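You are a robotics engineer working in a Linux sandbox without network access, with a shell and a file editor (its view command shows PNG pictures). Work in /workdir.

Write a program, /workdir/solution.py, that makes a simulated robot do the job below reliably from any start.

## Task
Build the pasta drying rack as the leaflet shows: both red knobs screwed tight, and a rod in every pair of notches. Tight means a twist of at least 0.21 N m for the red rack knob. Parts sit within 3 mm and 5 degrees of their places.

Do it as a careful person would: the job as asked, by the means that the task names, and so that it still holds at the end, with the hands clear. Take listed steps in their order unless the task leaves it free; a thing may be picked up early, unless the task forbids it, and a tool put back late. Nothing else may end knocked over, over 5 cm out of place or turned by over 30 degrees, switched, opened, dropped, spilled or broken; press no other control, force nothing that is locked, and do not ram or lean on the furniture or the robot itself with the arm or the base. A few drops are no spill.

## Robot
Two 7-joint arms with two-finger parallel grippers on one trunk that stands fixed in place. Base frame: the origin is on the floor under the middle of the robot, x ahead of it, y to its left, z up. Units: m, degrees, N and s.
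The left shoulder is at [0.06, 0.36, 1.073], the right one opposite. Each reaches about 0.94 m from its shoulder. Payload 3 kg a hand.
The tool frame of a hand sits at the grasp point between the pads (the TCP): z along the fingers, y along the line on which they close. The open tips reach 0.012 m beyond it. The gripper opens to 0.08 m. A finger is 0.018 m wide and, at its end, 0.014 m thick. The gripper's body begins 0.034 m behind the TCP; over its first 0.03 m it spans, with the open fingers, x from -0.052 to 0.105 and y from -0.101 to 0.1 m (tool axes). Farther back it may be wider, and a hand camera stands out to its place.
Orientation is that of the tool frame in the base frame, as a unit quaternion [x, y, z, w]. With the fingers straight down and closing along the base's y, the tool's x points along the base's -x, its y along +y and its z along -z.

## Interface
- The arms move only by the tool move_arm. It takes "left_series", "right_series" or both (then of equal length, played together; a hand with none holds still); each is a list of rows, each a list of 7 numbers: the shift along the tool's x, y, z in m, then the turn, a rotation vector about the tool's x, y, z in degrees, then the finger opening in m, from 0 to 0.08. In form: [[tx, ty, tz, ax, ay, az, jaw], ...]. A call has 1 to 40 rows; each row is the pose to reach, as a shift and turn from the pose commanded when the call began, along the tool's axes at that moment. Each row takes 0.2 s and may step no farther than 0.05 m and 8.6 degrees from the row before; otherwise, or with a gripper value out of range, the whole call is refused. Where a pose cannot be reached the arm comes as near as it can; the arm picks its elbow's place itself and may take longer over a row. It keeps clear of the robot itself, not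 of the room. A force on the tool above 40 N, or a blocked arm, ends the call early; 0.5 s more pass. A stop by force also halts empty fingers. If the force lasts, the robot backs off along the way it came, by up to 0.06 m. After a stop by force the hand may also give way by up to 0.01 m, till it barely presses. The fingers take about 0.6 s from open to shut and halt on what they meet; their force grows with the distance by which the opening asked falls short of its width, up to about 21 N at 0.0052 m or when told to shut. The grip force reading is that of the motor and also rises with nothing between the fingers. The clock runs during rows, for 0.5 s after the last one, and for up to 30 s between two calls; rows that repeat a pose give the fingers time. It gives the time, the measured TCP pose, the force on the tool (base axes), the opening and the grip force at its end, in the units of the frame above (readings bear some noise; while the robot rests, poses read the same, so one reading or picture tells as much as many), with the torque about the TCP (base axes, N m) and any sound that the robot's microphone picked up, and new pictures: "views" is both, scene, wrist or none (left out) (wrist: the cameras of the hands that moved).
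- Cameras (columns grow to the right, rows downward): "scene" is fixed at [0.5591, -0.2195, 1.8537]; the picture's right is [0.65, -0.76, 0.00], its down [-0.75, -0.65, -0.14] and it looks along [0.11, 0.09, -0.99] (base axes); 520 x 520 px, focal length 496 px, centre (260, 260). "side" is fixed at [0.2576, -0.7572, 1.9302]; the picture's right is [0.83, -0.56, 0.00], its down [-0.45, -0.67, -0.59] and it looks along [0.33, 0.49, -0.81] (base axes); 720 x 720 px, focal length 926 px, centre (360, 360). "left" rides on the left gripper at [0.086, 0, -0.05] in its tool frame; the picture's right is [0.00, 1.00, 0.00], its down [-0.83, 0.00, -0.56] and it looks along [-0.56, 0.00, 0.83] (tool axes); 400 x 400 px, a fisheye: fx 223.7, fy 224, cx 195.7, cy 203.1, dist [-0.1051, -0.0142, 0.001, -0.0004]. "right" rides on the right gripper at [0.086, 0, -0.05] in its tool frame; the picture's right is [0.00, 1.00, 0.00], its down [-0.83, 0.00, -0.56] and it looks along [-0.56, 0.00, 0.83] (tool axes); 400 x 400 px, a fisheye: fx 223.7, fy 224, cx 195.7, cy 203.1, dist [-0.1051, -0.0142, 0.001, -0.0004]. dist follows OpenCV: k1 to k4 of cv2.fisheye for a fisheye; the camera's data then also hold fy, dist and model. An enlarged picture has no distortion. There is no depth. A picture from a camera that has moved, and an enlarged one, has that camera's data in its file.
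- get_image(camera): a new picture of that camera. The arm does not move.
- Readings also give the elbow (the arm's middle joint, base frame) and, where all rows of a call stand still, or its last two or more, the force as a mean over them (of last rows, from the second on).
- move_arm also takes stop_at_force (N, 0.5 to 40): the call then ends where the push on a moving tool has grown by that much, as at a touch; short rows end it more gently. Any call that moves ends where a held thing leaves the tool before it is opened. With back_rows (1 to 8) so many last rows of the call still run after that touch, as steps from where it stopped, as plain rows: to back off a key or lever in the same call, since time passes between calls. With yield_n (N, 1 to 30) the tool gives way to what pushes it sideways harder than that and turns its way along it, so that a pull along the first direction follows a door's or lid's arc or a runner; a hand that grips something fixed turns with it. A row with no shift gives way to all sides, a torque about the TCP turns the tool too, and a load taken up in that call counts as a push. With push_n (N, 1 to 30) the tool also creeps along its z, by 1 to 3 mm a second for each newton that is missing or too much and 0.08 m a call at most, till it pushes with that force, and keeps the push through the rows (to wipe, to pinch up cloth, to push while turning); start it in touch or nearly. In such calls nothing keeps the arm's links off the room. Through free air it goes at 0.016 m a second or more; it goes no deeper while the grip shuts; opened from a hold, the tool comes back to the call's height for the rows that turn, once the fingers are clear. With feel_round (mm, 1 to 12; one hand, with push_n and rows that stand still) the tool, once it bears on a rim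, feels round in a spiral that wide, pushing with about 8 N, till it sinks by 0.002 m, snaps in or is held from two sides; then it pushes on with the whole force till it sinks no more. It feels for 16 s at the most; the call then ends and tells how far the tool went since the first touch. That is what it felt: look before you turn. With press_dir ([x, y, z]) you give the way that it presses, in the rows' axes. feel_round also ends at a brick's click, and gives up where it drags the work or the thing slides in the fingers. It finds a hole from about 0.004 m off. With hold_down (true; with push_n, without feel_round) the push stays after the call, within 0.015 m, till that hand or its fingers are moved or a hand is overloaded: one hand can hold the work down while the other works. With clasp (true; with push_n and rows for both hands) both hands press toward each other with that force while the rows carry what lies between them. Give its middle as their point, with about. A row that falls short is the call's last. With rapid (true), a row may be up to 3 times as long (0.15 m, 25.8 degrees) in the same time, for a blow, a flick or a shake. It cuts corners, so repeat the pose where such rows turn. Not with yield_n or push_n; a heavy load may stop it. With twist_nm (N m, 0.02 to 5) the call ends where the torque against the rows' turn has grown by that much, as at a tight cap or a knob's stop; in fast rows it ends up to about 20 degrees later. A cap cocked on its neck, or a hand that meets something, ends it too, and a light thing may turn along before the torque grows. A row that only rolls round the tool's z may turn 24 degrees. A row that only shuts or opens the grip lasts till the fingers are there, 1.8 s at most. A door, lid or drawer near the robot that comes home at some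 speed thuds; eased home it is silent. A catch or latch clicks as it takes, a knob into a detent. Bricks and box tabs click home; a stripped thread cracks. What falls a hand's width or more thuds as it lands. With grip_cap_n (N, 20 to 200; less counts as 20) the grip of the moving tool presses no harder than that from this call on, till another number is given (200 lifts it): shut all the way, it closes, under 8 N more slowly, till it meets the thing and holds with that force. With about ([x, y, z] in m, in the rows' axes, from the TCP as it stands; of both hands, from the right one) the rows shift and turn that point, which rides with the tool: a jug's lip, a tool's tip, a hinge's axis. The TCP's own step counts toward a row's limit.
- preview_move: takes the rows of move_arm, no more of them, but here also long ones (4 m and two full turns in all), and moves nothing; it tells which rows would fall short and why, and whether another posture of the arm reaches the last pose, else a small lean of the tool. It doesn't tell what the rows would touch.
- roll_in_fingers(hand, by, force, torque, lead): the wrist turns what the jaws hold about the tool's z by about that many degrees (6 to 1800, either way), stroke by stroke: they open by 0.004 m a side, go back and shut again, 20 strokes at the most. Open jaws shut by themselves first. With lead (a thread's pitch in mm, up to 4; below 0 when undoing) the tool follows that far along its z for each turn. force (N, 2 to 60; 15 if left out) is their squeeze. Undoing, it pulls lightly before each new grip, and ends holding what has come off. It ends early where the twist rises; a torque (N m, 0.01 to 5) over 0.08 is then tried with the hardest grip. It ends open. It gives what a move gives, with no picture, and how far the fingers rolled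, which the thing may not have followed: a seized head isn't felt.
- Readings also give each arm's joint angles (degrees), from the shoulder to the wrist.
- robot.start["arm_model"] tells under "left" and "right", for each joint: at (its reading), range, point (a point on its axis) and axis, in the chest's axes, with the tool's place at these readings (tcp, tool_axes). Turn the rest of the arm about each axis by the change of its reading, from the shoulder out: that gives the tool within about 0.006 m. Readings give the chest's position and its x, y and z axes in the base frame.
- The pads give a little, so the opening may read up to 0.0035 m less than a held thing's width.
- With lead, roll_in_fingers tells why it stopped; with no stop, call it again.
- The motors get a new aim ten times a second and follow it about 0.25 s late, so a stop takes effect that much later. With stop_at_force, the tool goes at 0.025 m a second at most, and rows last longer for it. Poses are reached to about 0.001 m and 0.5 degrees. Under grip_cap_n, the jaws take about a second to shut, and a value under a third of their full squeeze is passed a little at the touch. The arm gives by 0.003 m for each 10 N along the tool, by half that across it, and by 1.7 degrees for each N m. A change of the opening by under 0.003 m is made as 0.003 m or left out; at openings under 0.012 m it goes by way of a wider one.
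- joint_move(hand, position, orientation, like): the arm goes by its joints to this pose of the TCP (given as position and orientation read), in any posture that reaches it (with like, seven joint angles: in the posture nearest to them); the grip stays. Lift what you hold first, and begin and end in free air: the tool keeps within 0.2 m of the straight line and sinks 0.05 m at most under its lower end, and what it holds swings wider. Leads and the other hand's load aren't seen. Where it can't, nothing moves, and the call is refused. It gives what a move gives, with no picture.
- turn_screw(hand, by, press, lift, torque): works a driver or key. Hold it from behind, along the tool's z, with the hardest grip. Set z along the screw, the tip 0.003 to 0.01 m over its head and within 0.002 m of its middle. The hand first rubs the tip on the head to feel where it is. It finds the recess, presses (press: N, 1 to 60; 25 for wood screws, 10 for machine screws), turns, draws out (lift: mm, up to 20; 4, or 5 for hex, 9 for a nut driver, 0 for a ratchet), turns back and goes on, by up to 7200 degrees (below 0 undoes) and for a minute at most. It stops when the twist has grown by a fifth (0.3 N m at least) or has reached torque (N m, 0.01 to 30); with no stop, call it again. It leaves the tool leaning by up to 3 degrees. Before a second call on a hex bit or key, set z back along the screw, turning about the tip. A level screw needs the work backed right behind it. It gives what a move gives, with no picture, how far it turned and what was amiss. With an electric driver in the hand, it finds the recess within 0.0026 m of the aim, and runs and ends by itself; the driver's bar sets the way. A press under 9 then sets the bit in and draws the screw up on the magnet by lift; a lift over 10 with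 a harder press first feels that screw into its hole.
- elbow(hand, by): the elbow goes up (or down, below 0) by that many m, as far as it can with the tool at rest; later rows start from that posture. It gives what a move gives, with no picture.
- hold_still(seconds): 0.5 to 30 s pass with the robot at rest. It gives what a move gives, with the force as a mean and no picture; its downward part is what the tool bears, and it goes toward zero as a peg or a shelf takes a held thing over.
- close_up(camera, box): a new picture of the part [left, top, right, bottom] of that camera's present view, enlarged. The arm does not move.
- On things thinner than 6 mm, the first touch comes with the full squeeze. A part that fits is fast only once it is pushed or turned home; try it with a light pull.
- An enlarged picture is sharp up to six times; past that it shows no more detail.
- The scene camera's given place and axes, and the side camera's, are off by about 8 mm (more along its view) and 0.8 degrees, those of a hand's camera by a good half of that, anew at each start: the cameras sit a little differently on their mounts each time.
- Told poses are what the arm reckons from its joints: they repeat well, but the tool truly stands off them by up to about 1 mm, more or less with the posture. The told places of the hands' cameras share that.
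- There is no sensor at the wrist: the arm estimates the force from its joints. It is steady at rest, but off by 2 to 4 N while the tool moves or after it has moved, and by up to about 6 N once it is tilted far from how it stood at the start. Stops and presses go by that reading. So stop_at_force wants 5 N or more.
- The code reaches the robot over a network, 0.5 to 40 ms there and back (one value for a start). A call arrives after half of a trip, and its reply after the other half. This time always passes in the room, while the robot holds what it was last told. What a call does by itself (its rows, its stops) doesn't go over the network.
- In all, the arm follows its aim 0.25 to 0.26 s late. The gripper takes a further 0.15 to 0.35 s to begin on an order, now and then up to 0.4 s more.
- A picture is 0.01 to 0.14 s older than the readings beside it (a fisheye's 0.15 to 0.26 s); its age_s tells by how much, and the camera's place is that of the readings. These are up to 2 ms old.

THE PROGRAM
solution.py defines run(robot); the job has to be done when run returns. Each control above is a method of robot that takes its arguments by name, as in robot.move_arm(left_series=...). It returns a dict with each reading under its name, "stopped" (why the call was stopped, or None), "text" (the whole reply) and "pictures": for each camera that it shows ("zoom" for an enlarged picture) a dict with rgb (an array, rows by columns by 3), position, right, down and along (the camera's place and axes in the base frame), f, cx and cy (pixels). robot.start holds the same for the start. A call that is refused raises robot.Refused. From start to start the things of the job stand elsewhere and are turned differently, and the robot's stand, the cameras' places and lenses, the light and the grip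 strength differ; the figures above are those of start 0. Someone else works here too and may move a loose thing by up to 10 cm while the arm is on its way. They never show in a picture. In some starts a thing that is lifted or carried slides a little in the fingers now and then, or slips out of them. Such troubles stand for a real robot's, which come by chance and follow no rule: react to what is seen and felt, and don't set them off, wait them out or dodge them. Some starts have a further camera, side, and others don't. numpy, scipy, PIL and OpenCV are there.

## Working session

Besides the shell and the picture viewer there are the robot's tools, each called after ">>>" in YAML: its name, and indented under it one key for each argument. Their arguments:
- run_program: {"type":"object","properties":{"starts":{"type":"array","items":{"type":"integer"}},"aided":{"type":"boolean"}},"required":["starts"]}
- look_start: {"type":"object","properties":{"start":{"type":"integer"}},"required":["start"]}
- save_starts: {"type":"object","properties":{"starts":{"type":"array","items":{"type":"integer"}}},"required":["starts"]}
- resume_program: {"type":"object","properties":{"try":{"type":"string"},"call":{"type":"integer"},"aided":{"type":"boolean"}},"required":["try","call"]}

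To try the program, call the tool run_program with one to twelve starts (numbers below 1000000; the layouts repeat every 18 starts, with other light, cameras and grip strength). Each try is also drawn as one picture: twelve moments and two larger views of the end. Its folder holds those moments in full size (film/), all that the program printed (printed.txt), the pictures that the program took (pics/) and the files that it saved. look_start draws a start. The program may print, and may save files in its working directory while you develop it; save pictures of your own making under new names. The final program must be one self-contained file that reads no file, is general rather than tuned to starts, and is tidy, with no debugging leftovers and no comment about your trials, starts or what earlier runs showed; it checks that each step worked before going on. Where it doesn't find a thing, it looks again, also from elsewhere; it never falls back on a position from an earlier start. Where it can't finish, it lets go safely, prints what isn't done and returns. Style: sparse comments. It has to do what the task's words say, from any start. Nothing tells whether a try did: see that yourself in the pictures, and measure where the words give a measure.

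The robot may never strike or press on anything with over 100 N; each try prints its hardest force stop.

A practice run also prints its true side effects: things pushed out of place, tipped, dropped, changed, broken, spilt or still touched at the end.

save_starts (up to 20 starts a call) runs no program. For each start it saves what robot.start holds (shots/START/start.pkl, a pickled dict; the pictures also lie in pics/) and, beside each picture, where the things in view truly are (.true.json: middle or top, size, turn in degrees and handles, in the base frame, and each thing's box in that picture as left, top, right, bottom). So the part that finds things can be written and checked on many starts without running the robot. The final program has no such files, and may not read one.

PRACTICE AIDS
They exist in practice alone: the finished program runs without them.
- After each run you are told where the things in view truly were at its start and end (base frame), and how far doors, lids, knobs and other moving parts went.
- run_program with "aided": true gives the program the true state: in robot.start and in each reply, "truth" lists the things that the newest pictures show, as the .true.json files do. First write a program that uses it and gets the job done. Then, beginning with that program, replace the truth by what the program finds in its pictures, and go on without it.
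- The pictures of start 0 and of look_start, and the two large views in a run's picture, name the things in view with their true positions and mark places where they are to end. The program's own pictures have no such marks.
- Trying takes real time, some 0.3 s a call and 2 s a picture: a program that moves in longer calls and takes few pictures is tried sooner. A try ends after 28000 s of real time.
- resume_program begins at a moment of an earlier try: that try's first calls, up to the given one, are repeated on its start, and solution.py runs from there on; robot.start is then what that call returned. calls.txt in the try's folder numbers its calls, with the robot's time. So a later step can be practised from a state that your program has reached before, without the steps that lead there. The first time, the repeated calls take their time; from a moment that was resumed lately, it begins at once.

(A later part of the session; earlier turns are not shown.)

```bash
cd /workdir && ls src dev; cat dev/mk.sh; grep -n "^def \|^class \|    def " solution.py
```

```text
dev:
calls.py
drag.py
drops.py
ends.py
exp_roll.py
gap.py
lg.sh
lib.py
mk.sh
mock.py
moves.py
nudge.py
old
pics.py
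push.py
q.py
rp.py
rv.py
sh.py
state.py
stress.py
sub.py
sweeps.py
tail.py
top.py
tow.py

src:
a_geo.py
b_see.py
c_find.py
d_arm.py
e_plan.py
f_look.py
g_job.py
#!/bin/sh
# mk.sh [python settings] [experiment file] ; mk.sh final
cd /workdir; cat src/[a-z]_*.py > solution.py
if [ "$1" != final ]; then cat dev/tail.py >> solution.py; echo "$1" >> solution.py; [ -n "$2" ] && cat dev/$2.py >> solution.py; fi
python3 -m py_compile solution.py
19:class Setback(Exception):
23:class OutOfSight(Setback):
29:def shift(x=0.0, y=0.0, z=0.0):
35:def turn(x=0.0, y=0.0, z=0.0):
41:def twist(six):
45:def untwist(pose):
49:def inverse(pose):
53:def apply(pose, points):
57:def unit(vectors):
61:def heading(vector):
65:def angle_between(one, other):
69:def wrap(angle, period=360):
73:def flat(x, y, z, yaw=0.0):
77:def apart(one, other):
81:def block(low, high, radius=0.0):
92:def ring(radius, z, count=24):
97:def lathe(*profile):
101:def rectangle(x0, x1, y0, y1, z):
105:def strokes(points, closed=True):
111:def skin(low, high, gap):
119:class Solid:
122:    def __init__(self, points):
127:    def hides(self, eye, points):
134:    def outline(self, eye):
141:class Shape:
144:    def __init__(self, name, colour, rounded=(), ends=(), sharp=(), lines=(), marks=(), turned=False):
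158:    def hides(self, eye, points):
165:    def distance(self, columns):
171:    def edges(self, eye, gap):
198:def slab(name, colour, half_x, half_y, thickness, corner, marks=(), pieces=(), lines=()):
208:def make_rail():
255:class Part:
256:    def __init__(self, shape, pose):
260:    def put(self, pose):
265:    def lowest(self):
269:    def tilt(self):
273:    def standing(self):
276:    def hides(self, eye, points):
280:    def distance(self, points, within=0.1):
289:    def range_of(self, x, y):
293:    def gap(self, things):
298:def resting(shape, attitude, x, y, floor):
304:def level(part):
310:def squared(part):
320:def evened(pose):
327:class Place:
330:    def __init__(self, shape, offset):
333:    def on(self, base):
336:    def beside(self, shape):
348:class View:
351:    def __init__(self, picture, tool, mount, screens):
358:    def eye(self):
361:    def posed(self, tool, mount, screens=()):
367:    def project(self, points):
371:    def shows(self, points, screens=()):
379:    def colours(self, points, blur=0.7):
389:class Edges:
392:    def __init__(self, part, views, reach, screens):
401:    def scan(self, part, view, number, screens):
418:    def slopes(self, frame):
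423:    def peaks(self):
435:def search_step(edges, slopes, spread, moved):
454:def settle_step(edges, slopes, spread, moved):
465:def fit(part, views, spread, frame=None, screens=()):
485:def backing(part, views, screens=()):
496:def best_fit(guesses, views, spread, frame=None, screens=(), enough=1.0):
509:def slid(part):
515:def sight_planes(part, view, spread):
524:def solve_mount(base, views, pad_views, mount, rise):
529:    def placed(change):
533:    def misses(change):
554:def band(values, low, high, soft):
558:def sample(image, spots):
563:def read_plan(plan, points):
567:def uncovered(view, screens):
580:def colour_maps(view, table):
609:class Survey:
612:    def __init__(self, views, table, clutter=0.0):
617:    def without(self, parts):
623:    def read(self, colour, points):
632:    def plan(self, colour, z):
636:    def likeness(self, part):
642:    def bars(self, colour, z, length, width, count):
657:    def posts(self, count):
670:    def patches(self):
675:    def peaks(self, score, yaws, length, width, count):
684:    def brink(self, slabs):
706:    def ground(self, parts, brink):
717:def table_height(views):
725:    def agreement(z):
734:def red_middle(view, point):
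768:def hand_pose(point, yaw, lean=0.0, roll=0.0):
773:def slant(tool):
777:class Arm:
778:    def __init__(self, bench, side):
791:    def reading(self, name):
795:    def tool(self):
801:    def gap(self):
805:    def twist(self):
809:    def carried(self):
812:    def bearing(self, point):
815:    def mid_yaw(self, point):
819:    def wrist(self, tool):
825:    def forearm(self, tool):
832:    def slack(self, tool):
836:    def coordinates(self, tool):
843:    def winding(self, tool):
846:    def reaches(self, tool, slack=0.008):
849:    def drawn_in(self, tool, more=0.0):
857:    def path(self, poses, step=0.03, angle=8.0):
866:    def body(self, tool, opening):
874:    def play(self, rows, **options):
882:    def move(self, *poses, step=0.03, angle=8.0, **options):
895:    def unwind(self):
900:    def settle(self, pose, step=0.01):
907:    def bring(self, pose):
911:    def lower(self, depth, force):
914:    def grip(self, opening):
919:    def rest(self):
922:    def fisheye(self, points):
928:    def look(self, points=None, margin=6):
941:    def look_at_load(self):
945:    def vantage(self, point, distance, yaw, lean=0.0):
961:def holds(part, middle_only=False):
993:def landing(knob):
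998:class Bench:
1001:    def __init__(self, robot):
1007:    def call(self, name, **arguments):
1017:    def slabs(self):
1021:    def rack(self):
1024:    def things(self, *without):
1027:    def floor(self, x, y):
1031:    def laid(self, part, *without):
1044:    def screens(self, part):
1050:    def room(self, points, things, radii=0.0):
1057:    def strain(self, arm, tool, opening, things, between=None):
1075:    def choose(self, part, options, goals, arms, things=None):
1100:    def usual(self, shape):
1103:    def arms_for(self, part):
1106:    def ease(self, part, things):
1111:    def blockers(self, parts):
1118:    def plan_mounting(self, part, place):
1122:        def goals(arm, grasp):
1129:    def plan_tip(self, rail, things):
1145:    def plan_slide(self, part):
1153:        def merit(step):
1174:    def handy(self, part, things):
1184:    def free_spots(self, arm, part, things):
1196:    def set_downs(self, arm, held, grasp, spots, things, known):
1217:    def plan_set_down(self, part):
1221:        def goals(arm, grasp):
1226:    def plan_roll(self, rail):
1240:    def plan_tow(self):
1261:    def headroom(self, arm, tool, things, sway=0.0):
1269:    def hazard(self, poses):
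1277:    def ways(self, arm, start, goal):
1294:    def route(self, arm, goal):
1301:            def passable(row):
1313:    def travel(self, arm, goal):
1323:    def viewpoint(self, arm, part, distance, leans=(0, -17, -34), earlier=()):
1345:class TowPlanner:
1355:    def __init__(self, bench):
1360:    def least(self, plan, middle, way):
1366:    def shortfall(self, middle, way, spare=0.0):
1375:    def ways(self, place):
1408:def attitudes(shape, yaw):
1418:def clashes(part, others):
1425:class Lookout(Bench):
1426:    def __init__(self, robot):
1430:    def sweep(self):
1442:    def find_slab(self, survey, shape, known=None, screens=(), rise=0.0005):
1462:    def views_round_base(self, arm):
1472:    def calibrate(self, arm, views, sweep, rise):
1479:    def feel_height(self):
1500:    def review(self):
1533:    def missing(self, shape):
1536:    def ways_to_lie(self, shape, x, y, yaw, floor, *without):
1541:    def guesses(self, shape, survey, thorough):
1573:    def find_parts(self, survey, hints, spread):
1578:    def find(self, shape, survey, hints, spread):
1602:    def stored(self, part):
1610:    def view_of(self, part, distance, leans=(0, -17, -34), arm=None, earlier=()):
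1617:    def sure(self, shape):
1621:    def identify(self, part, views):
1638:    def examine(self, part):
1656:    def forget(self, part):
1660:    def confirm(self, arm, part):
1672:    def measure_base(self, arm):
1681:    def rack_view(self, arm):
1694:    def lean(self, place, view):
1701:    def sight(self, place, views, spread=(0.002, 0.002, 0.0005, 0.5, 0.5, 2), least=0.55):
1708:    def notches(self, place):
1715:    def in_notches(self, place, views):
1721:    def inspect_rack(self):
1757:class Job(Lookout):
1758:    def __init__(self, robot):
1762:    def clamp(self, arm, part, hold):
1781:    def take(self, arm, part, hold):
1786:    def check_load(self, arm, views, spread):
1796:    def check_target(self, arm, part, views, spread, frame=None):
1803:    def carry(self, arm, pose):
1814:    def withdraw(self, arm, opening):
1818:    def release(self, arm):
1824:    def insert(self, arm, goal, entry, pitch):
1838:    def set_upright(self, arm, place, goal):
1849:    def set_rail(self, arm, place, goal):
1865:    def find_stud(self, arm, place, view):
1873:    def set_knob(self, arm, place, goal):
1883:    def turn_knob(self, arm, axis, angle, step, press=0.0, **options):
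1890:    def regrip_knob(self, arm, axis):
1902:    def borne_twist(self, arm):
1908:    def screw(self, arm, place, axis, idle):
1932:    def check_knob(self, arm, place):
1946:    def tighten(self, place):
1962:    def square(self, place):
1989:    def measure_rails(self, arm):
1996:    def set_rod(self, arm, place, goal):
2012:    def mount(self, place):
2029:    def put_down(self, arm, pose):
2041:    def set_aside(self, part):
2052:    def follow(self, part):
2058:    def slide(self, part):
2077:    def tip(self, rail):
2095:    def roll(self, rail):
2111:    def right_up(self, part):
2116:    def tow(self):
2131:    def crowded(self, part):
2136:    def advance(self):
2159:    def order(self, shape):
2167:    def fill(self, place):
2181:    def let_go(self):
2198:    def park(self):
2202:    def undone(self):
2207:    def build(self):
2225:def run(robot):
```

```bash
cd /workdir && sed -n 1660,2233p solution.py
```

```text
    def confirm(self, arm, part):
        """A last look, from where the hand stands, at a part that it is about to touch."""
        arm.rest()
        points = apply(part.pose, part.shape.cover)
        ranges = np.linalg.norm(points - arm.tool[:3, 3], axis=1)
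        view = arm.look(points[ranges < ranges.min() + (0.05 if part.shape is RAIL else 0.15)], 16)
        seen, backed = best_fit([part], [view], LYING, screens=self.screens(part))
        if backed < self.sure(part.shape) or apart(seen.pose, part.pose) > 0.009:
            self.phantoms.append(part)
            raise Setback(f"the {part.shape.name} is not where it was")
        return seen

    def measure_base(self, arm):
        """Finds the base after a tow, in which it lags behind the hand."""
        view = self.view_of(self.base, 0.36, (-34, -17), arm)
        guesses = [Part(BASE, self.base.pose @ turn(z=lag)) for lag in (0, 5, -5)]
        seen, backed = best_fit(guesses, [view], (0.01, 0.01, 0, 0, 0, 5), screens=self.rack + self.loose, enough=0.8)
        if backed < 0.55:
            raise Setback("the base is not where it was expected")
        self.base = seen

    def rack_view(self, arm):
        """A view of the whole rack from above; it also tells where the base is."""
        top = Part(BASE, self.base.pose @ shift(z=RAIL_SEAT_Z + 0.03))
        arm.opening = 0.08
        self.travel(arm, self.viewpoint(arm, top, 0.27, (-34,)))
        arm.rest()
        view = arm.look()
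        seen, backed = fit(self.base, [view], (0.003, 0.003, 0, 0, 0, 1.5), screens=self.rack)
        if backed < 0.45:
            raise Setback("the base is not where it was")
        self.base = seen
        return view

    def lean(self, place, view):
        """How rods on one side make the rack lean at this end, as the knob there shows."""
        if place.shape is ROD or not any(one.shape is ROD for one in self.filled):
            return shift()
        _, aside, height = apply(inverse(self.base.pose), red_middle(view, place.beside(KNOB).on(self.base).middle))
        return self.base.pose @ turn(x=-np.degrees(aside / height) * (abs(aside) < 0.02)) @ inverse(self.base.pose)

    def sight(self, place, views, spread=(0.002, 0.002, 0.0005, 0.5, 0.5, 2), least=0.55):
        """The part at a place as the views show it, or None."""
        part, lean = place.on(self.base), self.lean(place, views[0])
        part, *screens = [Part(thing.shape, lean @ thing.pose) for thing in [part, *self.screens(part)]]
        seen, backed = best_fit([part], views, spread, screens=screens)
        return seen if backed > least else None

    def notches(self, place):
        """The pose of a rod in this place's notches, as the rails were last seen; it evens out half of their twist."""
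        one, other = (apply(rail.pose, (place.offset[1, 3], 0, ROD_Z)) for rail in self.rails)
        pose = flat(*(one + other) / 2, heading(other - one))
        askew = apply(inverse(pose), np.mean([rail.middle for rail in self.rails], axis=0))[0]
        return pose @ shift(x=np.clip(askew / 2, -0.0012, 0.0012)) @ turn(y=90)

    def in_notches(self, place, views):
        ideal = Part(ROD, self.notches(place))
        seen, backed = best_fit([ideal], views, (0.002, 0.002, 0.0005, 0.3, 0.3, 1), screens=self.screens(ideal))
        ends = apply(inverse(level(ideal)) @ level(seen), [(-HOLE_X, 0, 0), (HOLE_X, 0, 0)])
        return backed > 0.58 and np.abs(ends[:, 1]).max() < 0.004 and abs(ends[:, 0].mean()) < 0.003

    def inspect_rack(self):
        """Finds out which places are filled; gives the view from above and the parts that are only near a place."""
        views = [self.rack_view(self.left)]
        views.append(self.view_of(Part(BASE, self.base.pose @ shift(z=0.1)), 0.36, (0, -17), self.left))
        seated, strays = {}, []
        for place in PLACES:
            shape, self.rails = place.shape, [seen for one, seen in seated.items() if one.shape is RAIL]
            if shape is KNOB and place.beside(RAIL) not in seated or shape is ROD and len(self.rails) < 2:
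                continue
            if shape is ROD and self.in_notches(place, views):
                seated[place] = None
                continue
            fixed = place in self.filled and (shape is UPRIGHT or shape is RAIL and place.beside(KNOB) in self.filled)
            least = 0.62 if shape is KNOB else 0.4 if fixed else 0.55
            seen = self.sight(place, views, (0.003, 0.003, 0.005, 1.5, 1.5, 2), least)
            error = seen and seen.middle - place.on(self.base).middle
            highest = 0.016 if shape is KNOB else 0.009 if place in self.filled else 0.004
            if seen and shape is not ROD and np.abs(error[:2]).max() < 0.015 and error[2] < highest:
                # A rail may hide the upright that bears it.
                seated[place.beside(UPRIGHT)], seated[place] = None, seen
            elif seen:
                strays.append(seen)
        self.filled, self.rails = list(seated), None
        return views[0], strays


# ---------------------------------------------------------------- the job

TAPS = sorted(itertools.product(range(-3, 4), range(-2, 3)), key=lambda tap: tap[0] ** 2 + 1.8 * tap[1] ** 2)
WIDTHS = {UPRIGHT: (0.018, 0.026), RAIL: (0.009, 0.029), KNOB: (0.018, 0.031), ROD: (0.005, 0.012)}
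SLIDING = (0.004, 0.0007, 0.004, 0.7, 4, 0.7)
STEADY = (0.001, 0.0005, 0.001, 0.5, 1, 0.5)
PITCH, KNOB_GRIP_Z = 0.001, 0.0185
BORNE, FIRM, TIGHT = 0.22, 0.25, 0.35


class Job(Lookout):
    def __init__(self, robot):
        super().__init__(robot)
        self.tight, self.true, self.tows = set(), set(), 0

    def clamp(self, arm, part, hold):
        """Looks once more and grips the part; gives its pose in the tool's frame."""
        shape = part.shape
        arm.opening = OPENING[shape]
        self.travel(arm, hold @ shift(z=-HOVER))
        seen, grasp = self.confirm(arm, part), inverse(hold) @ squared(part).pose
        if shape is KNOB:
            hold = shift(*(seen.middle - part.middle) * (1, 1, 0)) @ hold
        else:
            hold = squared(seen).pose @ inverse(grasp)
        part.put(seen.pose)
        arm.settle(hold @ shift(z=-0.028), 0.02)
        if arm.move(hold, step=0.005, stop_at_force=10):
            self.snags.append(hold)
            raise Setback(f"the fingers met something beside the {shape.name}")
        if not WIDTHS[shape][0] < arm.grip(0) < WIDTHS[shape][1]:
            raise Setback(f"the fingers missed the {shape.name}")
        return grasp

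    def take(self, arm, part, hold):
        arm.grasp, arm.load = self.clamp(arm, part, hold), part.shape
        self.loose.remove(part)
        arm.move(shift(z=0.035) @ arm.tool, step=0.01)

    def check_load(self, arm, views, spread):
        """Measures how the load sits in the fingers."""
        swings = (0, 2.5, -2.5, 5, -5) if arm.load is UPRIGHT else (0,)
        guesses = [Part(arm.load, arm.tool @ turn(y=swing) @ arm.grasp) for swing in swings]
        guesses = slid(arm.carried) if spread is SLIDING else guesses
        held, backed = best_fit(guesses, views, spread, arm.tool, enough=0.79)
        if backed < self.sure(arm.load) - 0.06:
            raise Setback(f"the {arm.load.name} has slipped")
        arm.grasp = inverse(arm.tool) @ held.pose

    def check_target(self, arm, part, views, spread, frame=None):
        """Measures, in the same views as the load, the part that is to take it."""
        seen, backed = fit(part, views, spread, frame, [arm.carried, *self.screens(part)])
        if backed < 0.5:
            raise Setback(f"the {part.shape.name} is not where it was")
        return seen

    def carry(self, arm, pose):
        """Takes the load to a pose and looks whether it has slid on the way."""
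        for _ in range(2):
            self.travel(arm, pose @ inverse(arm.grasp))
            arm.rest()
            view = arm.look_at_load()
            self.check_load(arm, [view], SLIDING)
            if np.linalg.norm(arm.carried.corners - apply(pose, arm.load.corners), axis=1).max() < 0.005:
                break
        return view

    def withdraw(self, arm, opening):
        arm.grip(opening)
        arm.move(arm.tool @ shift(z=-0.02), arm.drawn_in(arm.tool @ shift(z=-HOVER)), step=0.012)

    def release(self, arm):
        part, arm.load = arm.carried, None
        self.loose.append(part)
        self.withdraw(arm, OPENING[part.shape])
        return part

    def insert(self, arm, goal, entry, pitch):
        """Lowers the load into goal; where it meets the rim, entry above goal, it taps round about."""
        frame = turn(z=heading((goal @ inverse(arm.grasp))[:3, 0]))
        for tap in TAPS:
            aim = shift(*apply(frame, (*tap, 0)) * pitch) @ goal
            arm.bring(shift(z=entry + 0.003) @ aim)
            arm.lower(0.009, 6)
            if arm.carried.pose[2, 3] < goal[2, 3] + entry - 0.003:
                arm.lower(arm.carried.pose[2, 3] - goal[2, 3] + 0.004, 6 if arm.load is KNOB else 10)
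                if arm.carried.pose[2, 3] < goal[2, 3] + 0.0025:
                    return
            arm.move(shift(z=goal[2, 3] + entry + 0.003 - arm.carried.pose[2, 3]) @ arm.tool, step=0.005)
        raise Setback(f"the {arm.load.name} does not go home")

    def set_upright(self, arm, place, goal):
        self.carry(arm, shift(z=0.04) @ goal)
        arm.bring(shift(z=0.026) @ goal)
        arm.rest()
        views = [arm.look(arm.carried.corners),
                 arm.look(apply(goal, block((-0.012, -0.012, -0.008), (0.012, 0.012, 0.035))))]
        self.check_load(arm, views, STEADY)
        base = self.check_target(arm, self.base, views, (0.002, 0.002, 0, 0, 0, 0.4))
        self.insert(arm, base.pose @ inverse(self.base.pose) @ goal, -FOOT_Z, 0.0008)
        self.loose.remove(self.release(arm))

    def set_rail(self, arm, place, goal):
        upright = place.beside(UPRIGHT).on(self.base)
        aside = goal[:3, 1] * np.sign(goal[:3, 1] @ (arm.shoulder - goal[:3, 3]))
        views = [self.carry(arm, shift(*0.035 * aside + 0.042 * UP) @ goal)]
        views += [arm.look(apply(arm.carried.pose, block((-0.03, -0.013, 0), (0.03, 0.013, RAIL_Z)))),
                  arm.look(apply(upright.pose, block((-0.015, -0.015, 0.13), (0.015, 0.015, STUD_Z))))]
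        self.check_load(arm, views[:2], STEADY)
        seen = self.check_target(arm, upright, views[::2], (0.001, 0.001, 0.0002, 0.7, 0.7, 2), upright.pose)
        twisted = heading((inverse(upright.pose) @ seen.pose)[:3, 0])
        aim = flat(*apply(seen.pose, (0, 0, TENON_Z))[:2], goal[2, 3], heading(goal[:3, 0]) + twisted)
        arm.bring(shift(z=0.038) @ aim)
        self.insert(arm, aim, TENON_Z - RAIL_SEAT_Z, 0.0008)
        pivot = arm.carried.pose[:3, 3]
        arm.move(shift(*pivot) @ turn(z=-twisted) @ shift(*-pivot) @ arm.tool, angle=2)
        self.loose.remove(self.release(arm))

    def find_stud(self, arm, place, view):
        upright = place.beside(UPRIGHT).on(self.base)
        rail = place.beside(RAIL).on(self.base)
        rail = self.check_target(arm, rail, [view], (0.002, 0.002, 0.0002, 0.3, 0.3, 3))
        upright = Part(UPRIGHT, rail.pose @ turn(z=-90) @ shift(z=-RAIL_SEAT_Z))
        seen, _ = fit(upright, [view], (0.0006, 0.0006, 0, 0, 0, 3), screens=[arm.carried, rail])
        return apply(seen.pose, (0, 0, STUD_Z))

    def set_knob(self, arm, place, goal):
        self.carry(arm, shift(z=0.032) @ goal)
        view = arm.look(np.vstack([arm.carried.corners, apply(goal, ring(0.02, 0))]))
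        self.check_load(arm, [view], STEADY)
        stud, idle = self.find_stud(arm, place, view), [arm.twist]
        self.insert(arm, flat(*stud - 0.006 * UP, heading(goal[:3, 0])), 0.006, 0.0015)
        arm.load = None
        self.filled.append(place)
        self.screw(arm, place, np.r_[stud[:2], goal[2, 3] + KNOB_GRIP_Z], idle)

    def turn_knob(self, arm, axis, angle, step, press=0.0, **options):
        """Turns the hand clockwise about a vertical axis, following the thread."""
        back = inverse(arm.tool)
        rows = [shift(*axis - (press + PITCH * turned / 360) * UP) @ turn(z=-turned) @ shift(*-axis) @ arm.tool
                for turned in np.linspace(0, angle, int(np.ceil(angle / step)) + 1)[1:]]
        return arm.play([untwist(back @ row) for row in rows], **options)

    def regrip_knob(self, arm, axis):
        """Opens the fingers, winds the wrist back and grips again; gives the twists read with empty fingers."""
        arm.grip(0.038)
        back = arm.winding(arm.tool) - 140
        arm.play([(0, 0, 0, 0, 0, angle) for angle in np.linspace(0, back, int(abs(back) // 22) + 2)[1:]])
        idle = [arm.twist]
        arm.move(hand_pose(axis, arm.mid_yaw(axis) + 140))
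        idle.append(arm.twist)
        if not WIDTHS[KNOB][0] < arm.grip(0) < WIDTHS[KNOB][1]:
            raise Setback("the fingers missed the knob")
        return idle

    def borne_twist(self, arm):
        """Opens the fingers and gives the twist that goes with that, which is free of the reading's drift."""
        held = arm.twist
        arm.grip(0.038)
        return held - arm.twist

    def screw(self, arm, place, axis, idle):
        """Turns the gripped knob down stroke by stroke, and then in small steps until it is tight."""
        turned, twists = 0, []
        while turned < 3600:
            before = arm.winding(arm.tool)
            met = self.turn_knob(arm, axis, min(275, before + 125), 7, 0.001 if turned < 400 else 0.0003, twist_nm=0.25)
            idle += [] if met else [arm.twist]
            for step in range(9 if met else 0):
                self.turn_knob(arm, axis, 2.5, 2.5)
                arm.rest()
                twists.append(arm.twist - np.median(idle))
                if sum(twist > FIRM for twist in twists) >= 5 or step and min(twists[-2:]) > TIGHT:
                    if self.borne_twist(arm) > BORNE:
                        arm.move(shift(z=0.05) @ arm.tool, step=0.012)
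                        return self.check_knob(arm, place)
                    del twists[:-2]
                    break
                if step and max(twists[-2:]) < 0.12:
                    break
            turned += max(60, before - arm.winding(arm.tool))
            if arm.winding(arm.tool) < -100 or met and max(twists[-2:]) > 0.12:
                idle += self.regrip_knob(arm, axis)
        raise Setback("the knob does not get tight")

    def check_knob(self, arm, place):
        """A knob that is tight has to sit down on its rail."""
        arm.rest()
        knob = place.on(self.base)
        view = arm.look(np.vstack([knob.corners, apply(knob.pose, ring(0.04, 0))]))
        rail = self.sight(place.beside(RAIL), [view], (0.003, 0.003, 0.0002, 0.3, 0.3, 4))
        if not rail:
            raise Setback("the rail is not where it was")
        knob = Part(KNOB, rail.pose @ shift(z=RAIL_Z))
        seen, backed = fit(knob, [view], (0.0004, 0.0004, 0.003, 0, 0, 0))
        if backed < 0.5 or seen.pose[2, 3] > knob.pose[2, 3] + 0.002:
            raise Setback("the knob does not sit on its rail")
        self.tight.add(place)

    def tighten(self, place):
        """Goes on with a knob that is already on its stud."""
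        knob = place.on(self.base)
        arm = self.arms_for(knob)[0]
        arm.opening = 0.038
        self.travel(arm, hand_pose(knob.middle + 0.06 * UP, arm.mid_yaw(knob.middle) + 60))
        arm.rest()
        view = arm.look(np.vstack([knob.corners, apply(knob.pose, ring(0.04, 0.01))]))
        seen, backed = fit(Part(KNOB, shift(z=0.003) @ knob.pose), [view], (0.001, 0.001, 0.004, 0, 0, 0))
        if backed < 0.5:
            raise Setback("the knob is not on its stud")
        axis = np.r_[seen.pose[:2, 3], knob.pose[2, 3] + KNOB_GRIP_Z]
        if arm.move(hand_pose(axis, arm.mid_yaw(axis) + 60), step=0.005, stop_at_force=8):
            raise Setback("the fingers met something beside the knob")
        self.screw(arm, place, axis, self.regrip_knob(arm, axis))

    def square(self, place):
        """Turns a rail, which the tightening has twisted along, back across the base."""
        rail = place.on(self.base)
        things = [thing for thing in self.things() if apart(thing.pose, rail.pose) > 0.001]
        options = [(self.strain(arm, hold, OPENING[RAIL], things, rail) + effort, arm, hold) for arm in self.arms
                   for along, effort in [(-0.069, 0), (0.069, 0), (-0.043, 0.5), (0.043, 0.5)] for spin in (0, 180)
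                   for hold in [rail.pose @ hand_pose((along, 0, RAIL_Z), spin)]]
        strain, arm, hold = min(options, key=lambda option: option[0])
        grasp, aim = inverse(rail.pose) @ hold, 0.0
        for number in range(5):
            seen = self.sight(place, [self.rack_view(arm)], (0.002, 0.002, 0.0005, 0.5, 0.5, 4))
            if not seen:
                raise Setback("the rail is not where it was")
            error = wrap(heading(seen.pose[:3, 0]) - heading(place.on(self.base).pose[:3, 0]), 180)
            if abs(error) < 0.5 + 0.2 * number or strain == np.inf or number == 4:
                break
            aim = np.clip(aim - error, -3, 3) if number else 0.0
            arm.opening = OPENING[RAIL]
            self.travel(arm, shift(z=0.04) @ seen.pose @ grasp)
            if arm.move(seen.pose @ grasp, step=0.005, stop_at_force=8):
                raise Setback("the fingers met something beside the rail")
            arm.grip(0)
            arm.move(seen.pose @ turn(z=aim - error) @ grasp, step=0.002, angle=1.5, stop_at_force=12)
            arm.grip(OPENING[RAIL])
            arm.move(shift(z=0.04) @ arm.tool, step=0.012)
        self.true.add(place)

    def measure_rails(self, arm):
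        view = self.rack_view(arm)
        self.rails = [self.sight(place, [view], least=0.45) for place in PLACES if place.shape is RAIL]
        if not all(self.rails):
            raise Setback("a rail is not where it was")
        return view

    def set_rod(self, arm, place, goal):
        goal = self.notches(place) @ inverse(place.on(self.base).pose) @ goal
        view = self.carry(arm, shift(z=0.03) @ goal)
        rail = min(self.rails, key=lambda one: np.linalg.norm(one.middle - view.eye))
        notch = apply(rail.pose, (place.offset[1, 3], 0, ROD_Z))
        views = [view, arm.look(notch + block((-0.025, -0.025, -0.01), (0.025, 0.025, 0.03)))]
        self.check_load(arm, views, STEADY)
        seen = self.check_target(arm, rail, views, (0.0015, 0.0015, 0.001, 0.3, 0.3, 0.3), shift(*notch))
        goal = shift(*apply(seen.pose, (place.offset[1, 3], 0, ROD_Z)) - notch) @ goal
        arm.bring(shift(z=0.012) @ goal)
        arm.lower(0.012, 6)
        rod = self.release(arm)
        if not self.in_notches(place, [self.measure_rails(arm)]):
            raise Setback("a rod missed its notches")
        self.loose.remove(rod)

    def mount(self, place):
        """Fills a place with the handiest loose part; tells whether there was one."""
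        parts = [part for part in self.loose if part.shape is place.shape]
        for part in sorted(parts, key=lambda one: (self.stored(one), -round(one.middle[2] / 0.03), one.middle[0])):
            plan = self.plan_mounting(part, place)
            if plan:
                arm, hold, goal = plan
                if place.shape is ROD and not self.rails:
                    self.measure_rails(arm)
                self.take(arm, part, hold)
                {UPRIGHT: self.set_upright, RAIL: self.set_rail, KNOB: self.set_knob, ROD: self.set_rod}[part.shape](
                    arm, place, goal)
                if place not in self.filled:
                    self.filled.append(place)
                return True
        return False

    def put_down(self, arm, pose):
        self.travel(arm, shift(z=0.035) @ pose @ inverse(arm.grasp))
        arm.rest()
        with contextlib.suppress(Setback):
            self.check_load(arm, [arm.look_at_load()], SLIDING)
            arm.bring(shift(z=0.02) @ pose)
        lowest = min(arm.carried.lowest, arm.body(arm.tool, OPENING[arm.load])[:, 2].min() - 0.0015)
        arm.lower(lowest - self.table, 6)
        part = self.release(arm)
        part.put(resting(part.shape, evened(part.pose) @ part.pose, *part.middle[:2], self.table).pose)
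        return part

    def set_aside(self, part):
        """Takes a part to a bare spot, turning a knob over on the way; tells whether there was a way to."""
        self.awkward.append(part.pose)
        plan = None if part.standing else self.plan_set_down(part)
        if plan:
            arm, hold, pose = plan
            self.take(arm, part, hold)
            part = self.put_down(arm, pose)
            self.follow(part)
        return bool(plan)

    def follow(self, part):
        """Sees how a part has come to lie."""
        self.examine(part)
        if part not in self.loose:
            raise Setback(f"the {part.shape.name} is not where it was expected")

    def slide(self, part):
        """Slides a part with the fingertips on its top; tells whether there was a useful way to."""
        plan = self.plan_slide(part)
        if not plan:
            return False
        arm, tool, step = plan
        arm.opening = 0.036
        self.travel(arm, arm.drawn_in(shift(z=0.04) @ tool @ shift(z=-0.03)))
        seen = self.confirm(arm, part)
        arm.grip(0)
        arm.move(shift(*seen.middle - part.middle + 0.006 * UP) @ tool)
        if not arm.lower(0.012, 6):
            raise Setback(f"the fingers missed the {part.shape.name}")
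        arm.move(*[arm.tool] * 4, shift(*step) @ arm.tool, step=0.003, push_n=7, press_dir=(-tool[2, :3]).tolist())
        arm.move(shift(z=0.04) @ arm.tool, step=0.01)
        part.put(shift(*step) @ seen.pose)
        self.follow(part)
        return True

    def tip(self, rail):
        """Tips a rail over toward its foot; tells whether there was room to."""
        plan = self.plan_tip(rail, self.things(rail))
        if not plan:
            return False
        arm, poses, fallen = plan
        arm.opening = 0.016
        self.travel(arm, shift(z=HOVER) @ poses[0])
        change = shift(*(self.confirm(arm, rail).middle - rail.middle) * (1, 1, 0))
        poses = [change @ pose for pose in poses]
        arm.move(shift(z=0.03) @ poses[0])
        if arm.move(poses[0], step=0.005, stop_at_force=8) or arm.move(*poses[1:], stop_at_force=12):
            raise Setback("the rail does not tip")
        arm.move(shift(z=0.05) @ arm.tool)
        rail.put(change @ fallen)
        self.follow(rail)
        return True

    def roll(self, rail):
        """Rolls an upturned rail onto its side; tells whether there was a way to."""
        plan = self.plan_roll(rail)
        if plan:
            arm, hold, pose = plan
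            self.take(arm, rail, hold)
            self.carry(arm, shift(z=0.03) @ pose)
            arm.bring(shift(z=0.002) @ pose)
            arm.load = None
            arm.grip(0.065)
            arm.move(shift(z=0.05) @ arm.tool, step=0.012)
            x, y = pose[:2, 3] - 0.01 * unit(pose[:2, 2])
            self.loose.append(resting(RAIL, turn(z=heading(pose[:3, 0])), x, y, self.table))
            self.follow(self.loose[-1])
        return bool(plan)

    def right_up(self, part):
        """Takes a step toward getting a rail or knob the right way up; tells whether there was one."""
        steps = [] if part.shape is KNOB else [self.tip if part.tilt < 135 else self.roll, self.slide]
        return any(step(part) for step in [*steps, self.set_aside])

    def tow(self):
        """Moves the base, by an upright that stands in it, to where it is handy; tells whether there was a way to."""
        plan = self.plan_tow()
        if plan:
            arm, upright, hold, steps = plan
            self.tows, self.rails = self.tows + 1, None
            self.clamp(arm, upright, hold)
            link = inverse(self.base.pose) @ arm.tool
            arm.move(*[step @ link for step in steps], step=0.004, angle=2, stop_at_force=28)
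            towed = arm.tool @ inverse(link)
            self.base = Part(BASE, flat(*towed[:2, 3], self.base.pose[2, 3], heading(towed[:3, 0])))
            self.withdraw(arm, OPENING[UPRIGHT])
            self.measure_base(arm)
        return bool(plan)

    def crowded(self, part):
        """Whether the rack will be in the way of the hand that takes this part."""
        things = self.things(part) + [place.on(self.base) for place in PLACES[:6] if place not in self.filled]
        return self.ease(part, things) > self.ease(part, self.things(part)) + 2.5

    def advance(self):
        """Does the next step; tells whether there was one."""
        if any(self.right_up(part) for part in self.loose if part.shape in (RAIL, KNOB) and part.tilt > 40):
            return True
        unhandy = self.tows < 6 and TowPlanner(self).lacking
        if unhandy and (self.tow() if self.filled else self.fill(self.order(UPRIGHT)[-1])):
            return True
        for part in self.loose:
            if part.shape in (RAIL, KNOB) and len(self.filled) < 2 and self.crowded(part) and self.set_aside(part):
                return True
        for place in self.filled:
            if place.shape is KNOB and place not in self.tight:
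                self.tighten(place)
                return True
        for shape in UPRIGHT, RAIL, KNOB, ROD:
            askew = [place for place in self.filled if place.shape is RAIL and place not in self.true]
            if shape is ROD and askew:
                self.square(askew[0])
                return True
            for place in self.order(shape):
                return self.fill(place)
        return False

    def order(self, shape):
        """The empty places for a shape, the farthest first; the rods go on from the end at which they began."""
        shoulder, begun = self.usual(shape).shoulder, round(sum(place.offset[1, 3] for place in self.filled), 3)
        away = np.sign(begun or self.base.pose[:3, 1] @ (self.base.middle - shoulder))
        empty = {place: (away * place.offset[1, 3], np.linalg.norm(place.on(self.base).middle - shoulder))
                 for place in PLACES if place.shape is shape and place not in self.filled}
        return sorted(empty, key=empty.get, reverse=True)

    def fill(self, place):
        """Fills a place, or else makes a part ready for it."""
        shape = place.shape
        parts = [part for part in self.loose if part.shape is shape]
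        if (self.mount(place) or any(map(self.set_aside, itertools.chain(self.blockers(parts), parts)))
                or any(map(self.slide, parts))):
            return True
        if self.missing(shape):
            raise Setback(f"one {shape.name} was not found")
        knobs = [part for part in self.loose if part.shape is KNOB and part not in parts]
        if knobs and self.doubt:
            self.set_aside(knobs[RANDOM.integers(len(knobs))])
        raise Setback(f"no {shape.name} can be taken")

    def let_go(self):
        """Frees both hands, setting down what they carry."""
        for arm in self.arms:
            if arm.load and arm.gap < WIDTHS[arm.load][0]:
                arm.load = None
            if arm.load:
                arm.move(arm.drawn_in(shift(z=0.035) @ arm.tool), step=0.01)
                held, things = arm.carried, self.things() + [place.on(self.base) for place in PLACES]
                spots = self.free_spots(arm, held, things)
                for _, pose in self.set_downs(arm, held, arm.grasp, spots, things, {}):
                    if self.strain(arm, pose @ inverse(arm.grasp), OPENING[arm.load], things) < np.inf:
                        self.put_down(arm, pose)
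                        break
            elif arm.tool[2, 3] < arm.home[2, 3] - 0.05:
                arm.grip(min(0.08, max(0.015, arm.gap + 0.01 * (arm.opening == 0))))
                arm.move(arm.drawn_in(arm.tool @ shift(z=-0.04)), step=0.01)

    def park(self):
        for arm in self.arms:
            self.travel(arm, arm.home)

    def undone(self):
        empty = [place.shape.name for place in PLACES if place not in self.filled]
        report = [f"{empty.count(name)} x {name} not in place" for name in dict.fromkeys(empty)]
        return report + ["a knob is not tight" for place in set(self.filled) - self.tight if place.shape is KNOB]

    def build(self):
        for arm in self.arms:
            arm.move(arm.drawn_in(shift(z=max(0, arm.home[2, 3] - arm.tool[2, 3])) @ arm.tool))
        for _ in range(20):
            try:
                self.let_go()
                self.review()
                for _ in range(60):
                    if not self.advance():
                        self.inspect_rack()
                        if not self.undone():
                            return
            except Setback as setback:
                print(f"setback: {setback}")
                self.doubt, self.rails = self.doubt + 0.3, None
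                self.tight &= set(self.filled)


def run(robot):
    job = Job(robot)
    job.build()
    for step in job.let_go, job.park:
        try:
            step()
        except Setback as setback:
            print(f"setback: {setback}")
    print("not done: " + "; ".join(job.undone()) if job.undone() else "the rack is built")
```

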